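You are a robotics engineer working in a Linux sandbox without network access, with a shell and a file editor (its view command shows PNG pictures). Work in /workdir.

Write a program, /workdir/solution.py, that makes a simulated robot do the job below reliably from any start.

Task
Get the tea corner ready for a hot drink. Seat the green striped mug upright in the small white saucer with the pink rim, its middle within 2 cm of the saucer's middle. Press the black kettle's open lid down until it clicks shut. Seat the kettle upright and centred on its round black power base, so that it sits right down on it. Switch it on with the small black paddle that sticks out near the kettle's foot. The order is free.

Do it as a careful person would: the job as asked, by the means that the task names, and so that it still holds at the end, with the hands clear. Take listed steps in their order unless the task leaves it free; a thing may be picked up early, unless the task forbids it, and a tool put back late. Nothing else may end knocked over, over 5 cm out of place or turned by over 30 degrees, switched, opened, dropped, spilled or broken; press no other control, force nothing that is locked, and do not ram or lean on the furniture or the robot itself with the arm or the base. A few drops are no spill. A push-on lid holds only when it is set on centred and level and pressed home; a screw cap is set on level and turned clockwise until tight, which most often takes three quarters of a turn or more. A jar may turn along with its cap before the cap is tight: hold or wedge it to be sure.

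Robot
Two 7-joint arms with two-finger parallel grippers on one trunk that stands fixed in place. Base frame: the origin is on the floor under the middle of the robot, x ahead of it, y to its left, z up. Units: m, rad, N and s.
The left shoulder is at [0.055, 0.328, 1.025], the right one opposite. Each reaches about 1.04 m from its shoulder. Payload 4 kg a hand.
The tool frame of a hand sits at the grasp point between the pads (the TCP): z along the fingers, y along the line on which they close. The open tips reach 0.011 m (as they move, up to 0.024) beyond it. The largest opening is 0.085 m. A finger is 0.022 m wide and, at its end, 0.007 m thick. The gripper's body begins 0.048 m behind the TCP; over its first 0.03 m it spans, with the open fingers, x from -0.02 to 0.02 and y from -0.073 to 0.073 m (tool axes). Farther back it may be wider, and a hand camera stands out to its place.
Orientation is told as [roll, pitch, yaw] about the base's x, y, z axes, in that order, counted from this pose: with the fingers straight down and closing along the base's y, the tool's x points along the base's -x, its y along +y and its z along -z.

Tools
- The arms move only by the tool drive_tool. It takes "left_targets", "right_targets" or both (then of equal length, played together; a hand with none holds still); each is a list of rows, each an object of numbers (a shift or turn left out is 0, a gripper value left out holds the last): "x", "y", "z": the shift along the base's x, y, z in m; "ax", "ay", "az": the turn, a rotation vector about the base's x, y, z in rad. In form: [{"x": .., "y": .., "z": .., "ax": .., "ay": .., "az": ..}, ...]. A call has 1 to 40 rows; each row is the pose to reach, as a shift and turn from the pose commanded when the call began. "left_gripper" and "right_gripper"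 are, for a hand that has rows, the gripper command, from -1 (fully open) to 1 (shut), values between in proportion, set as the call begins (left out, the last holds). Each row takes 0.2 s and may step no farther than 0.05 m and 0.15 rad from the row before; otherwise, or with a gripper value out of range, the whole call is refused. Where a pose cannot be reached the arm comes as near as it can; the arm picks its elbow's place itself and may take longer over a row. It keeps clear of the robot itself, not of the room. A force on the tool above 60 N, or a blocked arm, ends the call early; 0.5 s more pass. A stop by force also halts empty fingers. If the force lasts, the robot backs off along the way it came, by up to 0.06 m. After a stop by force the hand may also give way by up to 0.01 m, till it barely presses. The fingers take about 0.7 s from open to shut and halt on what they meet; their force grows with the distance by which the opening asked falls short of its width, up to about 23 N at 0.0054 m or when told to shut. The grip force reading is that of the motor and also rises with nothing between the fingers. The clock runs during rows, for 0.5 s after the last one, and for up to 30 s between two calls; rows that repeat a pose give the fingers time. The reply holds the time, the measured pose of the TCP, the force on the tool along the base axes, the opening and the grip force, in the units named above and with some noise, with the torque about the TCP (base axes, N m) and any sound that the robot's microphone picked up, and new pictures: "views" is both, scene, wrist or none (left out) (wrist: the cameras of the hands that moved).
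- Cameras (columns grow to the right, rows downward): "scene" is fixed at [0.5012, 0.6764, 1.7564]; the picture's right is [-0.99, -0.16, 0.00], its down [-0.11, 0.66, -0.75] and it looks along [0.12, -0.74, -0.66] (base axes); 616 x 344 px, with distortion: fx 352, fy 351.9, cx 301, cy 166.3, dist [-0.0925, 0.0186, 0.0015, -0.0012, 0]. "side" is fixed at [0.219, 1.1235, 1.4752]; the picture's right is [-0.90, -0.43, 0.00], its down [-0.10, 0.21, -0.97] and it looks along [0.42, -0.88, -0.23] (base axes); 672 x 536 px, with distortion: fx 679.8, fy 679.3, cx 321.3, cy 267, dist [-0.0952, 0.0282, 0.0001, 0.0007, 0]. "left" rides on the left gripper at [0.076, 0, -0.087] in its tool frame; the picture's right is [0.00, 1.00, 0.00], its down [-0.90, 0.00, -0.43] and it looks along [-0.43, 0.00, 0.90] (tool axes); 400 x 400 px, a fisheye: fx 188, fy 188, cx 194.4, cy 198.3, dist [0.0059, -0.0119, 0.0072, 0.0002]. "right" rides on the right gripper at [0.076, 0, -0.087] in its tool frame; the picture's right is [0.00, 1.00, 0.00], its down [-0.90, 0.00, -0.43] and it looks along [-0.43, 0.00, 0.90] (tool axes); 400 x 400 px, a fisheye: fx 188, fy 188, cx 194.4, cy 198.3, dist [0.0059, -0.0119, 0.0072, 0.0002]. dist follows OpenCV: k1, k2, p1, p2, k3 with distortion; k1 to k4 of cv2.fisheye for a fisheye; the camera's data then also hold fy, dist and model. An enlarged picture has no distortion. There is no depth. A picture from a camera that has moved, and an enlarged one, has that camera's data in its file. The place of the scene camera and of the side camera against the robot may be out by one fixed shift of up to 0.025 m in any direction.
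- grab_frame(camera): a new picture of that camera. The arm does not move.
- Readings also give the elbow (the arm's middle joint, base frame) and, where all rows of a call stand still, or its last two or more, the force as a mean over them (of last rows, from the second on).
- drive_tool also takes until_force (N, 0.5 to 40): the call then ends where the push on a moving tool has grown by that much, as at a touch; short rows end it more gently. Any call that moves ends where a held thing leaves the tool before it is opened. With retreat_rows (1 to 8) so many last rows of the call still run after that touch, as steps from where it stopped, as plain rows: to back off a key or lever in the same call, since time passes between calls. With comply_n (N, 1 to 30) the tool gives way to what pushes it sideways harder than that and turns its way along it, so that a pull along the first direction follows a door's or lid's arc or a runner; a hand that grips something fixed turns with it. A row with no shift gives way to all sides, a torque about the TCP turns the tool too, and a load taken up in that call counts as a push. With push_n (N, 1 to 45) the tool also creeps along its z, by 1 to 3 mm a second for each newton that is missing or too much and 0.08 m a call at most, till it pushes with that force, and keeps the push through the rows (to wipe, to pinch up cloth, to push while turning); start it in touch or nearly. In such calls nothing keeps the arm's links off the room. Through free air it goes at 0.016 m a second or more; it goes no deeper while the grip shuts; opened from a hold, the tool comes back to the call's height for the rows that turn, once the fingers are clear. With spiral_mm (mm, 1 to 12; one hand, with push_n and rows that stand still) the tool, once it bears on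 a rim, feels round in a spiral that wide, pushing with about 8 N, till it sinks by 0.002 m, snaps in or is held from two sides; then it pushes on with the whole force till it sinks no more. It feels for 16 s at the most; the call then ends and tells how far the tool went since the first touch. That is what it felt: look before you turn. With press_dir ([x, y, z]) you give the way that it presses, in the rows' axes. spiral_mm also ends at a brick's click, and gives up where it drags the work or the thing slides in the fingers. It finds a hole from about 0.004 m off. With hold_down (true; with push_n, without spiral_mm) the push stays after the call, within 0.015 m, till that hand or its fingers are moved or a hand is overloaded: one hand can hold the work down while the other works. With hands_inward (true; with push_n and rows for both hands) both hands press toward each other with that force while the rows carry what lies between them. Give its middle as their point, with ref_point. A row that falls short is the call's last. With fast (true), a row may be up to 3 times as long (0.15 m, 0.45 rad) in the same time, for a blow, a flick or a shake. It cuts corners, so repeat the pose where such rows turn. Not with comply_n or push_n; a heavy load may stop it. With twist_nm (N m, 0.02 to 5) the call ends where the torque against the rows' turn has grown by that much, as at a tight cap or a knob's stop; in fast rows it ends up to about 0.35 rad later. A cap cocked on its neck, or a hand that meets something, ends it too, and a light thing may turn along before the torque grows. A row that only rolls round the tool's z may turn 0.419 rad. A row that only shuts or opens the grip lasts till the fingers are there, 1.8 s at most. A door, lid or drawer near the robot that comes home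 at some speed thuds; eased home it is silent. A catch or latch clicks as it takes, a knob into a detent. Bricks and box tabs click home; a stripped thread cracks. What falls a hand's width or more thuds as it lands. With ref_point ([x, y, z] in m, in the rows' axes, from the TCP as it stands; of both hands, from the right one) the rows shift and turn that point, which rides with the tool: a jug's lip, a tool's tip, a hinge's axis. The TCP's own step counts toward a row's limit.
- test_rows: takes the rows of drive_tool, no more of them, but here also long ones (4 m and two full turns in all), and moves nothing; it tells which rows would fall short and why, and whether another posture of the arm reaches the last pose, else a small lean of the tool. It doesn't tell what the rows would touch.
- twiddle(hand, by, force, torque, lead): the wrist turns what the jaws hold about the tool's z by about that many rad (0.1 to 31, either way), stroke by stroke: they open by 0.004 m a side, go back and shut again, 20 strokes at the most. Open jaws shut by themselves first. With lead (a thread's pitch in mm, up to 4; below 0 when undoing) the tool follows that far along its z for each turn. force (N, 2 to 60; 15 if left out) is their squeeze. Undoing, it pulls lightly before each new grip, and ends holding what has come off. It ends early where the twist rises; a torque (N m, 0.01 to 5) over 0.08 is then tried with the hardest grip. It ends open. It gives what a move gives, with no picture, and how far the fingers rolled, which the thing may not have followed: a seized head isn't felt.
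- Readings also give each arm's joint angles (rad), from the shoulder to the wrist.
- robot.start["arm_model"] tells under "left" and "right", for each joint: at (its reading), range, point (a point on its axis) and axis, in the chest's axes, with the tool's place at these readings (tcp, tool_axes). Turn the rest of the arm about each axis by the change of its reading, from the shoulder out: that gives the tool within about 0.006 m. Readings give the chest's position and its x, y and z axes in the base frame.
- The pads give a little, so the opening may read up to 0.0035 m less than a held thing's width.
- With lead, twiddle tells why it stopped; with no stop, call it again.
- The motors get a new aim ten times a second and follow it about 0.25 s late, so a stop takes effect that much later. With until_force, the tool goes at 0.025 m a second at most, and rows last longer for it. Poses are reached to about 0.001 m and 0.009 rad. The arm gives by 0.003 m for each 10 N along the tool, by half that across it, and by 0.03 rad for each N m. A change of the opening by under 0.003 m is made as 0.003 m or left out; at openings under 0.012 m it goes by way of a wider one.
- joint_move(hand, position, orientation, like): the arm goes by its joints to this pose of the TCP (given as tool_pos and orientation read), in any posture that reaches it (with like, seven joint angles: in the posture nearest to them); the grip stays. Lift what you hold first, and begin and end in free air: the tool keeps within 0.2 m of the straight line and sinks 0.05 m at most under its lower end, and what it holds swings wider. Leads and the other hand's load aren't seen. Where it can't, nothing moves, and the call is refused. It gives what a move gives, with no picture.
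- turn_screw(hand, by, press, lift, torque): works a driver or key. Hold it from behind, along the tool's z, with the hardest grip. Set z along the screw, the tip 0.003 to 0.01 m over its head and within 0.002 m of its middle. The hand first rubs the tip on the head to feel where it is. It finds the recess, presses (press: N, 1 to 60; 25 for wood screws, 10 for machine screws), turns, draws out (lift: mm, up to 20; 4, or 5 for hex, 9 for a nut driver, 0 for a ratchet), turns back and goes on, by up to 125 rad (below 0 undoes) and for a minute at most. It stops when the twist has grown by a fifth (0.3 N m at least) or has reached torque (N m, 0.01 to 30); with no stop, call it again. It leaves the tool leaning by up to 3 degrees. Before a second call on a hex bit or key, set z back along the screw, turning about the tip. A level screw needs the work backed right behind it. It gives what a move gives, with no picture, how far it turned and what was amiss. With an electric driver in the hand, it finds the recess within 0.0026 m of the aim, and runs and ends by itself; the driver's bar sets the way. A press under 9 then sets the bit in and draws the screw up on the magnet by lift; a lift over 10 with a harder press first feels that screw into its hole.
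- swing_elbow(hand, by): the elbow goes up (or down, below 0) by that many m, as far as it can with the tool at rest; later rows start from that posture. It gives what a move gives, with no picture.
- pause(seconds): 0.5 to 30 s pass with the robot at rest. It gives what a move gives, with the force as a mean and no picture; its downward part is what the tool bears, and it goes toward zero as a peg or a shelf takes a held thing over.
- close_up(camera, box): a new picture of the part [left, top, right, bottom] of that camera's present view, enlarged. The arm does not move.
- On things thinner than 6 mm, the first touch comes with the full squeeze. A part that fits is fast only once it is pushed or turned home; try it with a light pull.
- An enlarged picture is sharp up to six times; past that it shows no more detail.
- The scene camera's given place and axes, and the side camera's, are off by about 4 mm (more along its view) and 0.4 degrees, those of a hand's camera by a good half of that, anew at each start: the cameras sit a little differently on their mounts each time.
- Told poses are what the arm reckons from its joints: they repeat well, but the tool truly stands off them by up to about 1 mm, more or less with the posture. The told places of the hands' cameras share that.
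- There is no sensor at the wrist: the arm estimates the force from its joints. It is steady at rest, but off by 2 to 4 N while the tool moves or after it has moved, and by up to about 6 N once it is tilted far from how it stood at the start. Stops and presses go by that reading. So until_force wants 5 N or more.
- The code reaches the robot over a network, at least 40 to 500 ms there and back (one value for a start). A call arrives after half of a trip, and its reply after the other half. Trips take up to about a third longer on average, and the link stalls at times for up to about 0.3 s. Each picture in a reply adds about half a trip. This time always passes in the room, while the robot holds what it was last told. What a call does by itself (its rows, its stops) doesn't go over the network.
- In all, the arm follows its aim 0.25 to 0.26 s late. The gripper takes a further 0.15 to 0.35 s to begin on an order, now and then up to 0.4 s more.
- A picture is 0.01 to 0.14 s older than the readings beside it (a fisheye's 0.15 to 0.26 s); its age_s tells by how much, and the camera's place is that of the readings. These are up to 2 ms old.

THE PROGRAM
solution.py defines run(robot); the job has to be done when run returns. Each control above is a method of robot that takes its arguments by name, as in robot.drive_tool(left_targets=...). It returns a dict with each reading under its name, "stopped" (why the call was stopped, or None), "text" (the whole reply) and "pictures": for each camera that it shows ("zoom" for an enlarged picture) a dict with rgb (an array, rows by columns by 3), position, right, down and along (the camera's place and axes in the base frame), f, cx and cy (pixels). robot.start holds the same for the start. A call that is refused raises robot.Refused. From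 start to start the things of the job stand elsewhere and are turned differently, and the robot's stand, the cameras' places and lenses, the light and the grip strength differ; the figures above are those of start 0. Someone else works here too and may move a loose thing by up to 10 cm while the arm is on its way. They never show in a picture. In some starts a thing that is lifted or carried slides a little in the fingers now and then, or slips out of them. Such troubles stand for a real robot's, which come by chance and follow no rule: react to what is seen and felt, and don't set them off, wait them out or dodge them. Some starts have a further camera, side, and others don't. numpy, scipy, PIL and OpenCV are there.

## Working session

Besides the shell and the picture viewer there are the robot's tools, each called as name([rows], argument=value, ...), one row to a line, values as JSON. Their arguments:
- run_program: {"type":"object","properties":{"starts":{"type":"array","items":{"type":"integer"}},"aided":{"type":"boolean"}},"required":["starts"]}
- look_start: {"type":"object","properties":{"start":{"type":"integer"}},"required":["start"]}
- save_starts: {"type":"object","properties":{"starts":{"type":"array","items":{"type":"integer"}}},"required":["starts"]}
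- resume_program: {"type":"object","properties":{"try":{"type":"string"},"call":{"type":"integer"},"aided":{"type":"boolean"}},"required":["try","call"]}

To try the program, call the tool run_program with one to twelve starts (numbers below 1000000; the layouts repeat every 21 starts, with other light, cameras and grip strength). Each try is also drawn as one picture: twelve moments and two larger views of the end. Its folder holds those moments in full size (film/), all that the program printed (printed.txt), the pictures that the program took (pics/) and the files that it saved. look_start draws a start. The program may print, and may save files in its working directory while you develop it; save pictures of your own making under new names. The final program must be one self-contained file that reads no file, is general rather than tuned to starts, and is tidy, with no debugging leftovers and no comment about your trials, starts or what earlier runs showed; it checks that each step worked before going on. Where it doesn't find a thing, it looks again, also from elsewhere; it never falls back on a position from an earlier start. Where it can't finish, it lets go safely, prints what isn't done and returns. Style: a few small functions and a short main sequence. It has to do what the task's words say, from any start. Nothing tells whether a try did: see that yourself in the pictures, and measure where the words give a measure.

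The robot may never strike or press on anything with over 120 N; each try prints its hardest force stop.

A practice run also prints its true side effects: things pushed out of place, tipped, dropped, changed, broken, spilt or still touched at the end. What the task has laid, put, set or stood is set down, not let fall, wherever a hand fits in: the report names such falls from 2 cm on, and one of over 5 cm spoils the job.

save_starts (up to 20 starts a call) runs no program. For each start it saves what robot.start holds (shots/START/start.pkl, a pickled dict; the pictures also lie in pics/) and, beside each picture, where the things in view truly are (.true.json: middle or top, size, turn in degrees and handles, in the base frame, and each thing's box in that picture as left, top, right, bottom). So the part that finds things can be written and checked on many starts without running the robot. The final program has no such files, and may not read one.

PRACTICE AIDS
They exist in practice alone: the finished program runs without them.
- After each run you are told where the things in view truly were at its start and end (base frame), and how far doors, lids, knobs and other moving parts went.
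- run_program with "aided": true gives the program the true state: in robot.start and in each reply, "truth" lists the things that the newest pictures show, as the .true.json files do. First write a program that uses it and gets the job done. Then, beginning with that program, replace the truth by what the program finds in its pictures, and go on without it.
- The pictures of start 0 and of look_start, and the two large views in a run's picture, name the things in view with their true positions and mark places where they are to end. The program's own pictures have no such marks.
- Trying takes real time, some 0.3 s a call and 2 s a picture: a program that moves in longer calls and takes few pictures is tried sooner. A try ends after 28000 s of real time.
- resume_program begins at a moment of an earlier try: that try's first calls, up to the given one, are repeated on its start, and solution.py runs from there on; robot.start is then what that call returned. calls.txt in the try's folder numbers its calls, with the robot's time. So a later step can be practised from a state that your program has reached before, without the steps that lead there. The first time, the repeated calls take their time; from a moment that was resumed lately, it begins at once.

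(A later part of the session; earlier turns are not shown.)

run_program(starts=[17], aided=true)

```text
start 17: the program ran to its end; ended at 370 s after 145 calls; force stops 0; side effects: none; picture: runs/011_start17/film.png
truly, at the start (base frame, m): green mug middle [0.759, 0.39, 0.993], turned 180.0 degrees; rose saucer middle [0.815, -0.026, 0.955], turned 0.0 degrees; kettle lid middle [0.628, -0.004, 1.209], turned to 81.9 degrees (shut 0.0, open 82.0); kettle middle [0.627, -0.026, 1.047], turned 87.0 degrees; kettle base top [0.731, -0.381, 0.962], turned -64.0 degrees; kettle switch middle [0.721, -0.007, 0.967], turned to -0.0 degrees (shut 0.0, open 14.0); kettle base middle [0.731, -0.381, 0.956], turned 6.0 degrees
truly, at the end (base frame, m): green mug middle [0.797, -0.028, 1.0], turned -177.0 degrees; rose saucer middle [0.815, -0.026, 0.955], turned 0.0 degrees; kettle lid middle [0.727, -0.376, 1.17], turned to -0.0 degrees (shut 0.0, open 82.0); kettle middle [0.702, -0.368, 1.063], turned 162.0 degrees; kettle base top [0.731, -0.381, 0.962], turned -64.0 degrees; kettle switch middle [0.707, -0.273, 0.974], turned to 14.0 degrees (shut 0.0, open 14.0); kettle base middle [0.731, -0.381, 0.956], turned 6.0 degrees
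truly, parts that move: kettle lid turns from 0 (shut) to 82 (open) degrees: 81.9 at the start, -0 to 81.9 on the way, -0 at the end; kettle switch turns from 0 (shut) to 14 (open) degrees: -0 at the start, -0 to 14 on the way, 14 at the end; pull-out table slides from 0 (shut) to 340 (open) mm: 0 at the start, 0 to 0 on the way, 0 at the end; odds drawer slides from 0 (shut) to 350 (open) mm: 0 at the start, 0 to 0 on the way, 0 at the end; egg cup drawer slides from 0 (shut) to 350 (open) mm: 0 at the start, 0 to 0 on the way, 0 at the end; tea box lid turns from 0 (shut) to 92 (open) degrees: -0 at the start, -0 to -0 on the way, -0 at the end; left microwave door turns from 0 (shut) to 100 (open) degrees: 0 at the start, 0 to 0 on the way, 0 at the end; bread bin lid turns from 0 (shut) to 78 (open) degrees: -0 at the start, -0 to -0 on the way, -0 at the end
Seat the kettle on its base: the power base is out of sight.
Seat the kettle on its base: the power base is out of sight.
The tea corner is ready.
```

```bash
cd /workdir; cat runs/011_start17/log.txt | head -250
```

```text
0 STEP shut_lid
2 #1 l d travel [0.326 0.334 1.246] F [-0.  1. -1.] gap 0.0852 q [-1.6 -0.2 -1.1  1.3 -0.2  2.  -2.7] 
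15 #2 l j travel [0.42  0.45  1.265] F [2. 2. 2.] gap 0.0852 q [-1.1 -0.1  0.   1.6 -1.   1.6  1.6] 
16 #3 l d travel [0.42  0.45  1.265] F [1. 2. 2.] gap 0.0852 q [-1.1 -0.1  0.   1.6 -1.   1.6  1.6] 
18 #4 r d travel [ 0.327 -0.334  1.245] F [ 1. -1. -1.] gap 0.0852 q [ 1.7 -0.4  1.   1.3  0.4  2.   2.6] 
25 #5 r j travel [ 0.42  -0.45   1.265] F [ 0. -1.  0.] gap 0.0852 q [-0.8 -0.1  0.2  1.7 -0.9  1.6  1.6] 
26 #6 r d travel [ 0.42  -0.449  1.265] F [ 0. -1. -0.] gap 0.0852 q [-0.8 -0.1  0.2  1.7 -0.9  1.6  1.6] 
26   V find kettle [ 0.625 -0.05   0.945] yaw 87 lean 0.0 m 0.47 ERR [-1.  5.  0.] [ 0.  0. -0.]
33 #9 l j travel [0.596 0.13  1.275] F [-1.  0.  1.] gap 0.0852 q [-0.   0.3 -0.1  1.1 -0.6  1.3  1. ] 
34 #10 l d travel [0.595 0.132 1.276] F [ 0. -0.  2.] gap 0.0000 q [-0.   0.3 -0.1  1.1 -0.6  1.3  1. ] 
34   V same kettle [ 0.624 -0.052  0.945] yaw 84 lean 0.0 m 0.49 ERR [-2.  3.  0.] [ 0.  0. -3.]
39 #13 l d shut_lid [0.63  0.058 1.258] F [0. 1. 0.] gap 0.0000 q [ 0.1  0.4 -0.1  1.  -0.6  1.2  0.9] 
45 #14 l d shut_lid [ 0.617 -0.053  1.214] F [-1.  2.  1.] gap 0.0000 q [ 0.3  0.4 -0.1  1.1 -0.5  1.   0.7] 
46 #15 l d press [ 0.617 -0.053  1.208] F [-2.  0.  2.] gap 0.0000 q [ 0.3  0.4 -0.1  1.1 -0.5  1.   0.7] 
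47 #16 l d press [ 0.617 -0.053  1.208] F [-1.  0.  7.] gap 0.0000 q [ 0.3  0.4 -0.1  1.1 -0.5  1.   0.8] 
49 #17 l d press [ 0.617 -0.053  1.207] F [-1.  1. 12.] gap 0.0000 q [ 0.3  0.4 -0.1  1.1 -0.5  1.   0.8] 
50 #18 l d press [ 0.617 -0.054  1.205] F [-1.  0. 15.] gap 0.0000 q [ 0.3  0.4 -0.1  1.1 -0.5  0.9  0.8] ['heard: click']
52 #19 l d press [ 0.618 -0.053  1.224] F [-0.  0.  0.] gap 0.0000 q [ 0.3  0.4 -0.1  1.  -0.4  1.1  0.7] 
54 #20 l d shut_lid [ 0.597 -0.016  1.296] F [-3.  1.  0.] gap 0.0000 q [ 0.3  0.4 -0.1  0.9 -0.4  1.3  0.7] 
54 STEP seat_kettle
58 #21 l j travel [0.42  0.45  1.265] F [-2.  1.  2.] gap 0.0000 q [-0.9 -0.1  0.1  1.6 -1.   1.6  1.6] 
60 #22 l d travel [0.42  0.45  1.265] F [-1.  1.  2.] gap 0.0852 q [-0.9 -0.1  0.1  1.6 -1.   1.6  1.6] 
60   V find power base [ 0.73  -0.378  0.945] yaw 71 lean 0.0 m 0.87 ERR [-1.  3.  0.]
60   V find kettle [ 0.624 -0.05   0.945] yaw 90 lean 0.0 m 0.44 ERR [-1.  5.  0.] [0. 0. 4.]
73 #25 r j travel [0.479 0.025 1.245] F [ 1. -3. -1.] gap 0.0852 q [ 1.1  0.2 -0.1  1.8 -1.6 -1.2  1.8] 
75 #26 r d travel [0.527 0.065 1.09 ] F [ 1. -2.  0.] gap 0.0784 q [ 1.1  0.5 -0.1  1.9 -1.4 -1.2  1.3] 
75   V same kettle [ 0.626 -0.057  0.945] yaw 88 lean 0.0 m 0.64 ERR [ 1. -2.  0.] [0. 0. 2.]
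84 #29 r d seat_kettle [0.628 0.06  1.071] F [-3.  0.  1.] gap 0.0784 q [ 1.   0.7  0.   1.7 -1.3 -1.   1.4] 
87 #30 r d grasp [0.63  0.058 1.07 ] F [-0.  1. -0.] gap 0.0404 q [ 1.   0.7  0.   1.7 -1.3 -1.   1.3] 
89 #31 r d carry [0.631 0.058 1.114] F [  0.  -2. -15.] gap 0.0404 q [ 1.   0.6 -0.   1.6 -1.4 -1.   1.5] 
89 PRINT Seat the kettle on its base: the power base is out of sight.
95 #34 r d clear_hands [0.631 0.058 1.068] F [  0.  -0. -10.] gap 0.0404 q [ 1.   0.7  0.   1.7 -1.3 -1.   1.4] ["stopped in row 19 (right hand): the force on the tool changed by as much as was asked; the commanded pose now lies on the row's line, as far along as the tool got"]
98 #35 r d let_go [0.631 0.057 1.069] F [ 0. -2. -0.] gap 0.0648 q [ 1.   0.7  0.   1.7 -1.3 -1.   1.3] 
100 #36 r d let_go [0.522 0.061 1.091] F [ 1. -3. -0.] gap 0.0648 q [ 1.2  0.5 -0.1  1.8 -1.4 -1.2  1.3] 
101 #37 r d travel [0.476 0.021 1.246] F [ 0. -2.  1.] gap 0.0648 q [ 1.2  0.2 -0.1  1.8 -1.6 -1.3  1.8] 
111 #38 r j travel [ 0.42  -0.45   1.266] F [ 0. -1. -0.] gap 0.0648 q [-0.8 -0.1  0.2  1.7 -0.9  1.6  1.6] 
112 #39 r d travel [ 0.421 -0.451  1.264] F [-0. -1. -0.] gap 0.0852 q [-0.8 -0.1  0.2  1.7 -0.9  1.6  1.6] 
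112   V find power base [ 0.73  -0.379  0.945] yaw 30 lean 0.0 m 0.88 ERR [-1.  2.  0.]
112   V find kettle [ 0.628 -0.055  0.945] yaw 89 lean 0.0 m 0.44 ERR [-2.  5.  0.] [0. 0. 3.]
126 #42 r j travel [0.484 0.02  1.245] F [ 0. -2. -2.] gap 0.0852 q [ 1.1  0.2 -0.1  1.8 -1.6 -1.2  1.8] 
127 #43 r d travel [0.533 0.06  1.091] F [-0. -1. -1.] gap 0.0784 q [ 1.1  0.5 -0.1  1.9 -1.4 -1.2  1.3] 
127   V same kettle [ 0.63  -0.062  0.945] yaw 87 lean 0.0 m 0.61 ERR [ 0. -2.  0.] [0. 0. 1.]
137 #46 r d seat_kettle [0.634 0.054 1.07 ] F [-1.  1. -0.] gap 0.0784 q [ 1.   0.7  0.   1.7 -1.3 -1.   1.4] 
140 #47 r d grasp [0.637 0.052 1.07 ] F [ 2. -1.  0.] gap 0.0404 q [ 1.   0.7  0.   1.7 -1.3 -1.   1.3] 
142 #48 r d carry [0.637 0.051 1.113] F [ -1.  -2. -14.] gap 0.0404 q [ 1.   0.6  0.   1.6 -1.4 -1.   1.5] 
142 PRINT Seat the kettle on its base: the power base is out of sight.
148 #51 r d clear_hands [0.637 0.052 1.068] F [-0.  0. -9.] gap 0.0404 q [ 1.   0.7  0.   1.7 -1.3 -1.   1.4] ["stopped in row 19 (right hand): the force on the tool changed by as much as was asked; the commanded pose now lies on the row's line, as far along as the tool got"]
151 #52 r d let_go [0.636 0.053 1.068] F [ 0. -2. -0.] gap 0.0648 q [ 1.   0.7  0.   1.7 -1.3 -1.   1.4] 
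153 #53 r d let_go [0.529 0.057 1.091] F [ 1. -1. -2.] gap 0.0648 q [ 1.1  0.5 -0.   1.8 -1.5 -1.2  1.4] 
155 #54 r d travel [0.481 0.017 1.245] F [ 0. -1. -1.] gap 0.0648 q [ 1.2  0.2 -0.1  1.8 -1.7 -1.3  1.8] 
164 #55 r j travel [ 0.42  -0.45   1.265] F [ 0. -1. -0.] gap 0.0648 q [-0.9 -0.1  0.1  1.7 -0.9  1.6  1.6] 
166 #56 r d travel [ 0.42  -0.45   1.265] F [ 0. -1. -1.] gap 0.0848 q [-0.9 -0.1  0.1  1.7 -0.9  1.6  1.6] 
166   V find power base [ 0.731 -0.378  0.945] yaw 83 lean 0.0 m 0.88 ERR [-0.  3.  0.]
166   V find kettle [ 0.632 -0.061  0.945] yaw 89 lean 0.0 m 0.45 ERR [-2.  4.  0.] [0. 0. 4.]
179 #59 r j travel [0.49  0.016 1.245] F [ 1. -2. -0.] gap 0.0848 q [ 1.1  0.2 -0.1  1.8 -1.6 -1.2  1.8] 
181 #60 r d travel [0.538 0.056 1.091] F [-0. -3. -1.] gap 0.0780 q [ 1.1  0.5 -0.1  1.8 -1.4 -1.2  1.3] 
181   V same kettle [ 0.635 -0.067  0.945] yaw 86 lean 0.0 m 0.62 ERR [ 0. -2.  0.] [0. 0. 1.]
190 #63 r d seat_kettle [0.64  0.049 1.071] F [-5.  1.  1.] gap 0.0780 q [ 1.   0.7  0.   1.7 -1.3 -1.1  1.4] 
194 #64 r d grasp [0.643 0.047 1.07 ] F [ 1.  0. -0.] gap 0.0408 q [ 1.   0.7  0.   1.7 -1.3 -1.   1.3] 
195 #65 r d carry [0.643 0.048 1.113] F [  0.  -1. -15.] gap 0.0408 q [ 1.   0.6  0.   1.6 -1.4 -1.   1.5] 
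195   V MOVED power base [ 0.75  -0.254  0.945] yaw -107 lean 0.0 m 0.36 ERR [ 19. 127.   0.]
195   V held kettle [ 0.645 -0.074  0.991] yaw 88 lean 1.8 m 0.42 ERR [ 6. -4. -1.] [ 0. -0.  3.]
199 #68 r d carry [0.64  0.026 1.114] F [ -0.   0. -16.] gap 0.0408 q [ 0.9  0.5 -0.   1.8 -1.2 -0.9  1.4] 
199   V MOVED power base [ 0.687 -0.169  0.945] yaw 27 lean 0.0 m 0.47 ERR [-44. 212.   0.]
199   V held kettle [ 0.653 -0.091  0.99 ] yaw 93 lean 1.0 m 0.48 ERR [ 5. -3. -1.] [ 0. -1.  1.]
207 #71 r d carry [ 0.575 -0.134  1.114] F [  0.  -1. -14.] gap 0.0404 q [-0.4  0.5 -0.3  1.8  1.7 -1.2 -0.4] 
210 #72 l j travel [0.555 0.125 1.245] F [-2. -0.  3.] gap 0.0852 q [-0.2  0.2 -0.1  1.6 -1.3  1.3  1.8] 
211 #73 l d travel [0.585 0.113 1.165] F [-1.  2.  2.] gap 0.0852 q [-0.2  0.4 -0.1  1.7 -1.4  1.2  2. ] 
211   V MOVED power base [ 0.709 -0.233  0.945] yaw -153 lean 0.0 m 0.47 ERR [-22. 148.   0.]
211   V held kettle [ 0.687 -0.167  0.989] yaw 160 lean 0.9 m 0.68 ERR [ 2.  1. -1.] [ 1.  0. -0.]
215 #76 r d carry [ 0.596 -0.198  1.115] F [  0.  -2. -13.] gap 0.0404 q [-0.5  0.6 -0.3  1.7  1.8 -1.3 -0.4] 
215   V MOVED power base [ 0.737 -0.318  0.945] yaw -112 lean 0.0 m 0.42 ERR [ 6. 63.  0.]
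215   V held kettle [ 0.709 -0.238  0.991] yaw 158 lean 1.2 m 0.69 ERR [ 2. -4.  0.] [-0.  0. -1.]
220 #79 r d carry [ 0.625 -0.285  1.114] F [  1.  -2. -12.] gap 0.0404 q [-0.6  0.7 -0.2  1.5  1.9 -1.5 -0.5] 
220   V MOVED power base [ 0.731 -0.385  0.945] yaw 24 lean 0.0 m 0.40 ERR [ 0. -4.  0.]
220   V held kettle [ 0.738 -0.321  0.989] yaw 160 lean 1.0 m 0.64 ERR [ 4. -4.  1.] [-1. -0. -1.]
223 #82 r d carry [ 0.619 -0.349  1.115] F [ -0.  -2. -13.] gap 0.0400 q [-0.7  0.7 -0.2  1.3  2.  -1.6 -0.5] 
223   V same power base [ 0.733 -0.382  0.945] yaw 22 lean 0.0 m 0.52 ERR [ 2. -1.  0.]
223   V held kettle [ 0.732 -0.388  0.99 ] yaw 158 lean 0.4 m 0.65 ERR [ 5. -4. -0.] [-0. -0. -1.]
227 #85 r d carry [ 0.619 -0.348  1.1  ] F [ -0.  -0. -13.] gap 0.0400 q [-0.7  0.8 -0.2  1.3  2.  -1.6 -0.5] 
230 #86 r d seat_kettle [ 0.619 -0.348  1.086] F [ 1.  0. -7.] gap 0.0400 q [-0.7  0.8 -0.2  1.3  2.  -1.6 -0.5] ["stopped in row 11 (right hand): the force on the tool changed by as much as was asked; the commanded pose now lies on the row's line, as far along as the tool got"]
233 #87 r d let_go [ 0.618 -0.348  1.086] F [-0. -1.  0.] gap 0.0644 q [-0.7  0.8 -0.2  1.3  2.  -1.6 -0.5] 
235 #88 r d let_go [ 0.589 -0.452  1.109] F [ 0. -1.  1.] gap 0.0644 q [-0.8  0.9 -0.1  1.1  2.  -1.8 -0.5] 
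235   V same power base [ 0.731 -0.382  0.945] yaw 24 lean 0.0 m 0.52 ERR [-0. -1.  0.]
235   V seated kettle [ 0.733 -0.376  0.961] yaw 162 lean 0.0 m 0.67 ERR [4. 1. 0.] [ 0.  0. -0.] off 6.3 TRUE off 4.3 z 16.0 lean 0.0
235 STEP seat_mug
239 #91 r d clear_hands [ 0.562 -0.545  1.13 ] F [-0. -1. -0.] gap 0.0644 q [-1.   1.  -0.3  0.8  2.1 -2.  -0.7] 
240 #92 l d travel [0.555 0.126 1.245] F [-2. -1.  2.] gap 0.0852 q [-0.2  0.2 -0.1  1.6 -1.3  1.3  1.8] 
243 #93 l j travel [0.42  0.45  1.265] F [0. 2. 2.] gap 0.0852 q [-0.9 -0.1  0.1  1.7 -1.   1.6  1.6] 
244 #94 l d travel [0.42  0.449 1.265] F [1. 1. 2.] gap 0.0852 q [-0.9 -0.1  0.1  1.7 -1.   1.6  1.6] 
246 #95 r d travel [ 0.52  -0.527  1.245] F [-0. -3. -1.] gap 0.0644 q [-1.1  0.8 -0.5  0.8  2.2 -2.  -0.9] 
258 #96 r j travel [ 0.42  -0.449  1.265] F [ 0. -2.  0.] gap 0.0644 q [-0.9 -0.1  0.1  1.7 -1.   1.6  1.6] 
260 #97 r d travel [ 0.42  -0.451  1.264] F [ 0. -2.  0.] gap 0.0852 q [-0.9 -0.1  0.1  1.7 -1.   1.6  1.6] 
260   V find saucer [ 0.815 -0.023  0.945] yaw 20 lean 0.0 m 0.36 ERR [0. 3. 0.]
260   V find mug [0.775 0.39  0.945] yaw -180 lean 0.0 m 0.39 ERR [-4. -0.  0.] [0. 0. 0.]
267 #100 l j travel [0.65  0.384 1.245] F [1. 0. 1.] gap 0.0852 q [-0.2  0.2 -0.   1.2 -0.1  1.   0.1] 
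269 #101 l d travel [0.711 0.389 1.09 ] F [ 0. -0.  1.] gap 0.0852 q [-0.1  0.4 -0.   1.5 -0.1  0.6  0.2] 
269   V same mug [0.777 0.391 0.945] yaw -180 lean 0.0 m 0.79 ERR [-2.  1.  0.] [0. 0. 0.]
276 #104 l d seat_mug [0.776 0.391 1.013] F [2. 1. 2.] gap 0.0852 q [-0.1  0.6 -0.   1.4 -0.1  0.5  0.2] 
279 #105 l d grasp [0.776 0.39  1.013] F [2. 2. 2.] gap 0.0752 q [-0.1  0.6 -0.   1.4 -0.1  0.5  0.2] 
281 #106 l d carry [0.777 0.391 1.049] F [ 1.  2. -2.] gap 0.0752 q [-0.1  0.6 -0.   1.3 -0.1  0.6  0.2] 
286 #107 l d carry [0.805 0.107 1.049] F [ 1.  2. -1.] gap 0.0752 q [ 0.5  0.7  0.3  1.   0.1  0.8 -0.4] 
289 #108 r j travel [ 0.546 -0.222  1.245] F [ 1. -2. -1.] gap 0.0852 q [-0.1 -0.1  0.   1.7 -0.8  0.9  1.1] 
290 #109 r d travel [ 0.545 -0.224  1.245] F [ 1. -3. -1.] gap 0.0852 q [-0.2 -0.1  0.   1.7 -0.8  0.9  1.1] 
290   V same saucer [ 0.815 -0.022  0.945] yaw 15 lean 0.0 m 0.73 ERR [-0.  4.  0.]
290   V held mug [0.801 0.104 0.984] yaw -175 lean 3.4 m 0.35 ERR [-7. -2.  2.] [-2.  3.  5.]
295 #112 l d carry [ 0.818 -0.023  1.048] F [1. 0. 0.] gap 0.0752 q [ 0.7  0.9  0.3  0.7  0.1  0.9 -0.5] 
295   V same saucer [ 0.815 -0.022  0.945] yaw 10 lean 0.0 m 0.25 ERR [-0.  4.  0.]
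295   V held mug [ 0.813 -0.021  0.972] yaw -179 lean 1.2 m 0.31 ERR [-8.  1.  2.] [0. 1. 5.]
298 #115 l d carry [ 0.822 -0.024  1.057] F [ 2.  1. -0.] gap 0.0752 q [ 0.7  0.9  0.3  0.7  0.1  0.9 -0.5] 
298   V same saucer [ 0.815 -0.022  0.945] yaw 9 lean 0.0 m 0.32 ERR [0. 4. 0.]
298   V held mug [ 0.833 -0.021  0.982] yaw 177 lean 10.8 m 0.40 ERR [9. 3. 3.] [  1. -11.   2.]
302 #118 l d carry [ 0.821 -0.022  1.057] F [ 2.  1. -0.] gap 0.0752 q [ 0.5  1.2  0.3  0.   0.   1.4 -0.5] 
302   V same saucer [ 0.815 -0.023  0.945] yaw 11 lean 0.0 m 0.38 ERR [0. 3. 0.]
302   V held mug [ 0.815 -0.018  0.973] yaw 175 lean 4.8 m 0.35 ERR [-4.  5. -9.] [ 3.  4. -3.]
305 #121 l d carry [ 0.817 -0.023  1.066] F [ 2.  0. -1.] gap 0.0752 q [ 0.6  1.   0.3  0.4  0.1  1.2 -0.6] 
309 #122 l d seat_mug [ 0.818 -0.024  1.029] F [1. 1. 4.] gap 0.0752 q [ 0.6  1.   0.3  0.6  0.1  1.  -0.6] 
312 #123 l d let_go [ 0.818 -0.024  1.029] F [ 1.  1. -1.] gap 0.0852 q [ 0.6  1.   0.3  0.6  0.1  1.  -0.6] 
314 #124 l d let_go [ 0.747 -0.023  1.106] F [0. 0. 2.] gap 0.0852 q [ 0.7  0.8  0.3  0.7  0.1  1.1 -0.7] 
314   V same saucer [ 0.813 -0.024  0.945] yaw 8 lean 0.0 m 0.32 ERR [-2.  2.  0.]
314   V seated mug [ 0.815 -0.025  0.952] yaw -177 lean 0.0 m 0.68 ERR [-2.  2.  0.] [0. 0. 0.] off 2.4 TRUE off 2.6 z 7.0 lean 0.0
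314 STEP switch_on
318 #127 l d clear_hands [ 0.685 -0.024  1.184] F [1. 1. 1.] gap 0.0852 q [ 0.8  0.6  0.3  0.7  0.2  1.2 -0.7] 
319 #128 l d travel [ 0.664 -0.012  1.245] F [0. 1. 0.] gap 0.0852 q [ 0.8  0.6  0.3  0.6  0.2  1.4 -0.6] 
327 #129 l j travel [0.42  0.45  1.265] F [ 0. -0. -0.] gap 0.0852 q [-0.9 -0.1  0.1  1.7 -1.   1.6  1.6] 
328 #130 l d travel [0.42  0.45  1.265] F [-0.  0.  1.] gap 0.0852 q [-0.9 -0.1  0.1  1.7 -1.   1.6  1.6] 
331 #131 r j travel [ 0.42  -0.45   1.265] F [ 0. -2. -1.] gap 0.0852 q [-0.9 -0.1  0.1  1.6 -0.9  1.6  1.6] 
332 #132 r d travel [ 0.42  -0.45   1.264] F [ 1. -1. -1.] gap 0.0852 q [-0.9 -0.1  0.1  1.7 -0.9  1.6  1.6] 
342 #133 r j travel [ 0.606 -0.227  1.246] F [-1. -1. -0.] gap 0.0852 q [ 0.6  0.4  0.1  0.9  0.6  1.6 -1.3] 
344 #134 r d travel [ 0.663 -0.216  1.098] F [-3. -1. -0.] gap 0.0000 q [ 0.6  0.6  0.1  1.1  0.6  1.3 -1.5] 
344   V same kettle [ 0.733 -0.376  0.961] yaw 164 lean 0.0 m 0.55 ERR [3. 1. 0.] [0. 0. 2.]
349 #137 r d switch_on [ 0.702 -0.265  1.023] F [-1. -1.  0.] gap 0.0000 q [ 0.5  0.6  0.1  1.3  0.7  1.1 -1.5] 
350 #138 r d press [ 0.702 -0.265  1.017] F [-0. -1. -0.] gap 0.0000 q [ 0.5  0.7  0.1  1.3  0.7  1.1 -1.5] 
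352 #139 r d press [ 0.702 -0.265  1.011] F [ 0. -1. -0.] gap 0.0000 q [ 0.5  0.7  0.1  1.3  0.7  1.  -1.5] 
353 #140 r d press [ 0.702 -0.264  1.005] F [-1. -0. -0.] gap 0.0000 q [ 0.5  0.7  0.1  1.3  0.7  1.  -1.5] ['heard: click']
355 #141 r d press [ 0.702 -0.264  1.033] F [-2. -0.  1.] gap 0.0000 q [ 0.5  0.6  0.1  1.2  0.7  1.1 -1.5] 
357 #142 r d clear_hands [ 0.659 -0.216  1.109] F [-1. -0. -1.] gap 0.0000 q [ 0.6  0.6  0.1  1.1  0.7  1.3 -1.5] 
359 #143 r d travel [ 0.605 -0.226  1.246] F [-0. -1. -1.] gap 0.0000 q [ 0.6  0.4  0.1  0.9  0.6  1.6 -1.3] 
368 #144 r j travel [ 0.42  -0.449  1.264] F [-0. -2. -2.] gap 0.0000 q [-0.8 -0.1  0.2  1.7 -0.9  1.6  1.6] 
370 #145 r d travel [ 0.42  -0.451  1.266] F [-0. -1. -2.] gap 0.0848 q [-0.8 -0.1  0.2  1.7 -0.9  1.6  1.6] 
370 PRINT The tea corner is ready.
```

```bash
cd /workdir; cat p_head.py p_vision.py
```

```text
"""Get the tea corner ready: shut the kettle, seat it, switch it on, and put the mug in its saucer."""
from collections import namedtuple

import cv2
import numpy as np
from scipy.optimize import least_squares
from scipy.spatial.transform import Rotation

rad = np.radians
UP = np.array([0.0, 0.0, 1.0])
COUNTER = 0.945
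RANDOM = np.random.default_rng(0)

Pose = namedtuple("Pose", "pos rot")


class Trouble(Exception):
    """A step could not be carried out."""


# ---------------------------------------------------------------- geometry

def level(angle):
    return np.stack([np.cos(angle), np.sin(angle), np.zeros_like(angle)], -1)


def heading(vector):
    return np.arctan2(vector[..., 1], vector[..., 0])


def wrap(angle):
    return (angle + np.pi) % (2 * np.pi) - np.pi


def turn(vector):
    return Rotation.from_rotvec(vector).as_matrix()


def turn_between(start, end):
    return Rotation.from_matrix(end @ start.T).as_rotvec()


def facing(azimuth, tilt):
    """Tool axes with the fingers pointing along azimuth, tilted down, and the camera on top."""
    z = level(azimuth) * np.cos(tilt) - UP * np.sin(tilt)
    x = level(azimuth) * np.sin(tilt) + UP * np.cos(tilt)
    return np.c_[x, np.cross(z, x), z]


def place(pose, point):
    return pose.pos + pose.rot @ point


def yaw(pose):
    return heading(pose.rot[:, 0])


def lean(pose):
    return np.arccos(min(pose.rot[2, 2], 1.0))


def apart(a, b):
    return np.linalg.norm((a.pos - b.pos)[:2])


# ---------------------------------------------------------------- shapes of the things
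# Each thing's frame has its origin under the middle of its foot, and x toward its handle.
# An edge is a row of: point, tangent, outward hint, radius, and how deep the thing is behind it.

def edges(corners, radius=None, spacing=0.012):
    """The two sides of a rod along the corners or, without a radius, the border of a plate."""
    corners = np.asarray(corners, float)
    run = np.r_[0, np.cumsum(np.linalg.norm(np.diff(corners, axis=0), axis=1))]
    marks = np.linspace(0, run[-1], round(run[-1] / spacing) + 1)
    path = np.array([np.interp(marks, run, axis) for axis in corners.T]).T
    points, tangents = (path[1:] + path[:-1]) / 2, np.diff(path, axis=0)
    ones = np.ones((len(points), 1))
    if radius is None:
        return np.c_[points, tangents, points - points.mean(0), 0 * ones, ones]
    return np.vstack([np.c_[points, way * tangents, 0 * points, radius * ones, radius * ones] for way in (1, -1)])


def ring(radius, height):
    return radius * level(np.linspace(0, 2 * np.pi, 49)) + height * UP


def cone_edges(eyes, r0, z0, r1, z1, count=14):
    """The outline of an upright, cut-off cone, as seen from each of the eyes."""
    slope = (r1 - r0) / (z1 - z0)
    front, eye_height = heading(eyes)[:, None], eyes[:, 2:]
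    half = np.arccos(np.clip((r0 + slope * (eye_height - z0)) / np.hypot(eyes[:, :1], eyes[:, 1:2]), -1, 1))
    arc = np.linspace(-0.95, 0.95, count)
    rise = np.linspace(0.04, 0.96, int((z1 - z0) / 0.01))
    top = np.where(eye_height > z1, front + np.pi + arc * (np.pi - half), front + arc * half)
    out = level(np.hstack([front + arc * half, top, front - half + 0 * rise, front + half + 0 * rise]))
    share = np.r_[0 * arc, 0 * arc + 1, rise, rise][:, None]
    points = out * (r0 + share * (r1 - r0)) + UP * (z0 + share * (z1 - z0))
    tangents = np.where(share % 1 == 0, np.cross(UP, out), UP + slope * out)
    ones = np.ones_like(points[..., :1])
    return np.concatenate([points, tangents, points - UP * (z0 + z1) / 2, 0 * ones, ones], -1)


def on_lid(points, opening):
    """Points of the shut lid, swung open about its hinge."""
    return HINGE + (np.asarray(points) - HINGE) @ turn([0, opening, 0]).T


Shape = namedtuple("Shape", "name cue cone edges least")

HINGE = np.array([0.059, 0, 0.209])
LID_OPEN = rad(82)
KNOB = np.array([-0.012, 0, 0.239])
GRIP = np.array([0.114, 0, 0.125])
PADDLE = turn(UP * rad(-60))
SEAT_HEIGHT = 0.016

HANDLE = edges([[0.070, 0, 0.190], [0.095, 0, 0.190], [0.108, 0, 0.185], [0.116, 0, 0.172], [0.118, 0, 0.150],
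                [0.121, 0, 0.072], [0.119, 0, 0.058], [0.110, 0, 0.048], [0.082, 0, 0.041]], 0.0105)
SWITCH = edges(np.array([[0.097, -0.013, 0.022], [0.121, -0.013, 0.022], [0.121, 0.013, 0.022],
                         [0.097, 0.013, 0.022]]) @ PADDLE.T, spacing=0.006)
LID = edges(on_lid(np.maximum(ring(0.058, 0.209), [-0.041, -1, 0]), LID_OPEN))

OPEN_KETTLE = Shape("kettle", "dark", (0.070, 0.006, 0.055, 0.206), np.r_[HANDLE, SWITCH, LID], 0.3)
KETTLE = Shape("kettle", "dark", (0.0703, 0.009, 0.0525, 0.209), np.r_[HANDLE, SWITCH], 0.3)
BASE = Shape("power base", "dark", (0.084, 0.0, 0.083, 0.026), np.zeros((0, 11)), 0.3)
MUG = Shape("mug", "green", (0.032, 0.011, 0.041, 0.096),
            np.r_[edges(ring(0.039, 0.094), 0.0015),
                  edges([[0.045, 0, 0.082], [0.066, 0, 0.083], [0.075, 0, 0.068], [0.068, 0, 0.042],
                         [0.045, 0, 0.024]], 0.003, 0.008)], 0.3)
SAUCER = Shape("saucer", "pink", None, edges(ring(0.0495, 0.021), 0.001), 0.3)


# ---------------------------------------------------------------- seeing

class View:
    """A picture of a hand's camera, with that hand's own fingers left out."""

    def __init__(self, picture, gap):
        self.picture, self.eye = picture, picture["position"]
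        self.axes = np.c_[picture["right"], picture["down"], picture["along"]]
        rgb = picture["rgb"].astype(np.float32)
        usable = self.clear_of_fingers(gap)
        grey = rgb.mean(2)
        usual = np.median(grey[usable])
        green = (rgb[..., 1] - rgb[..., 0]) / (grey + 0.3 * usual)
        cues = {"dark": -np.minimum(grey / usual, 1) / 0.3, "green": green / 0.07, "pink": -green / 0.04}
        self.cues = {name: np.where(usable, cue, np.nan).astype(np.float32) for name, cue in cues.items()}

    def clear_of_fingers(self, gap):
        rows, columns = np.indices(self.picture["rgb"].shape[:2])
        right, down = columns - self.picture["cx"], rows - self.picture["cy"]
        angle = np.hypot(right, down) / self.picture["f"]
        right, down = np.sinc(angle / np.pi) / self.picture["f"] * np.array([right, down])
        sink, ahead = 0.903 * down + 0.43 * np.cos(angle), 0.903 * np.cos(angle) - 0.43 * down
        clear = angle < 1.06
        for below_camera in (0.063, 0.076, 0.089):
            way = below_camera / np.maximum(sink, 1e-6)
            behind_tips, aside = 0.114 - 0.15 * gap - way * ahead, np.abs(way * right) - gap / 2
            finger = (behind_tips > 0) & (aside > -0.003 - np.maximum(behind_tips - 0.035, 0) * 0.5)
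            clear &= ~(finger & (aside < 0.014 + 0.9 * behind_tips) | (behind_tips > 0.06))
        return clear

    def pixels(self, rays):
        x, y, z = np.moveaxis(rays, -1, 0)
        aside = np.hypot(x, y) + 1e-9
        angle = np.arctan2(aside, z)
        scale = angle * np.polyval([*self.picture["dist"][::-1], 1], angle ** 2) / aside
        return ((self.picture["cx"] + self.picture["f"] * x * scale).astype(np.float32),
                (self.picture["cy"] + self.picture["fy"] * y * scale).astype(np.float32))

    def contrasts(self, shape, pos, rot, width):
        """For each pose and edge: how much more of the shape's cue lies inside than width (m) outside."""
        eyes = np.einsum("ni,nij->nj", self.eye - pos, rot)
        rows = np.broadcast_to(shape.edges, (len(pos), *shape.edges.shape))
        if shape.cone:
            rows = np.concatenate([cone_edges(eyes, *shape.cone), rows], 1)
        rays, radius, depth = rows[..., :3] - eyes[:, None], rows[..., 9:10], rows[..., 10:]
        normals = np.cross(rows[..., 3:6], rays)
        normals /= np.linalg.norm(normals, axis=-1, keepdims=True) + 1e-12
        normals[(normals * rows[..., 6:9]).sum(-1) < 0] *= -1
        pixel = np.linalg.norm(rays, axis=-1, keepdims=True) / self.picture["f"]
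        reach = np.maximum(width, 1.2 * pixel)
        blur = np.mean(reach / pixel) / 2
        cue = cv2.GaussianBlur(self.cues[shape.cue], (2 * int(blur + 1) + 1,) * 2, blur)
        inside, outside = (cv2.remap(cue, *self.pixels((rays + shift * normals) @ rot.swapaxes(1, 2) @ self.axes),
                                     cv2.INTER_LINEAR, borderValue=np.nan)
                           for shift in (radius - np.minimum(reach, depth), radius + reach))
        return np.tanh(inside - outside)


def fit(shape, views, guess, spread, pivot=np.zeros(3), count=1500, rounds=14):
    """The pose whose outline best fits the views, within spread (3 shifts, 3 turns about pivot) of the guess."""
    def poses(changes):
        rot = guess.rot @ turn(changes[:, 3:])
        return guess.pos + (pivot + changes[:, :3]) @ guess.rot.T - rot @ pivot, rot

    spread = np.array(spread, float)
    changes = spread * RANDOM.uniform(-1, 1, (count, 6))
    for step in 0.75 ** np.arange(rounds):
        score = sum(np.nansum(view.contrasts(shape, *poses(changes), 0.01 * step), 1) for view in views)
        best = changes[np.argsort(-score)[:15]]
        jitter = step * np.minimum(spread / 2, [0.012] * 3 + [0.06, 0.06, 0.15]) * RANDOM.normal(size=(180, 6))
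        changes = np.r_[best, np.clip(np.repeat(best, 12, 0) + jitter, -spread, spread)]
    return Pose(*(part[0] for part in poses(best)))


def match(shape, views, pose):
    """How well the outline shows at this pose, from 0 to 1, in the best of the views."""
    seen = [view.contrasts(shape, pose.pos[None], pose.rot[None], 0.004)[0] for view in views]
    return max(np.nansum(c) / max(np.isfinite(c).sum(), 0.6 * len(c)) for c in seen)


def locate(shape, views, near, reach):
    """The best upright pose within reach (x and y) of a place."""
    pose = fit(shape, views, Pose(near, np.eye(3)), [*reach, 0, 0, 0, np.pi], count=8000, rounds=8)
    pose = fit(shape, views, pose, [0.01, 0.01, 0, 0, 0, np.pi], rounds=6)
    return fit(shape, views, pose, [0.015, 0.015, 0, 0, 0, 0.2], count=300)
```

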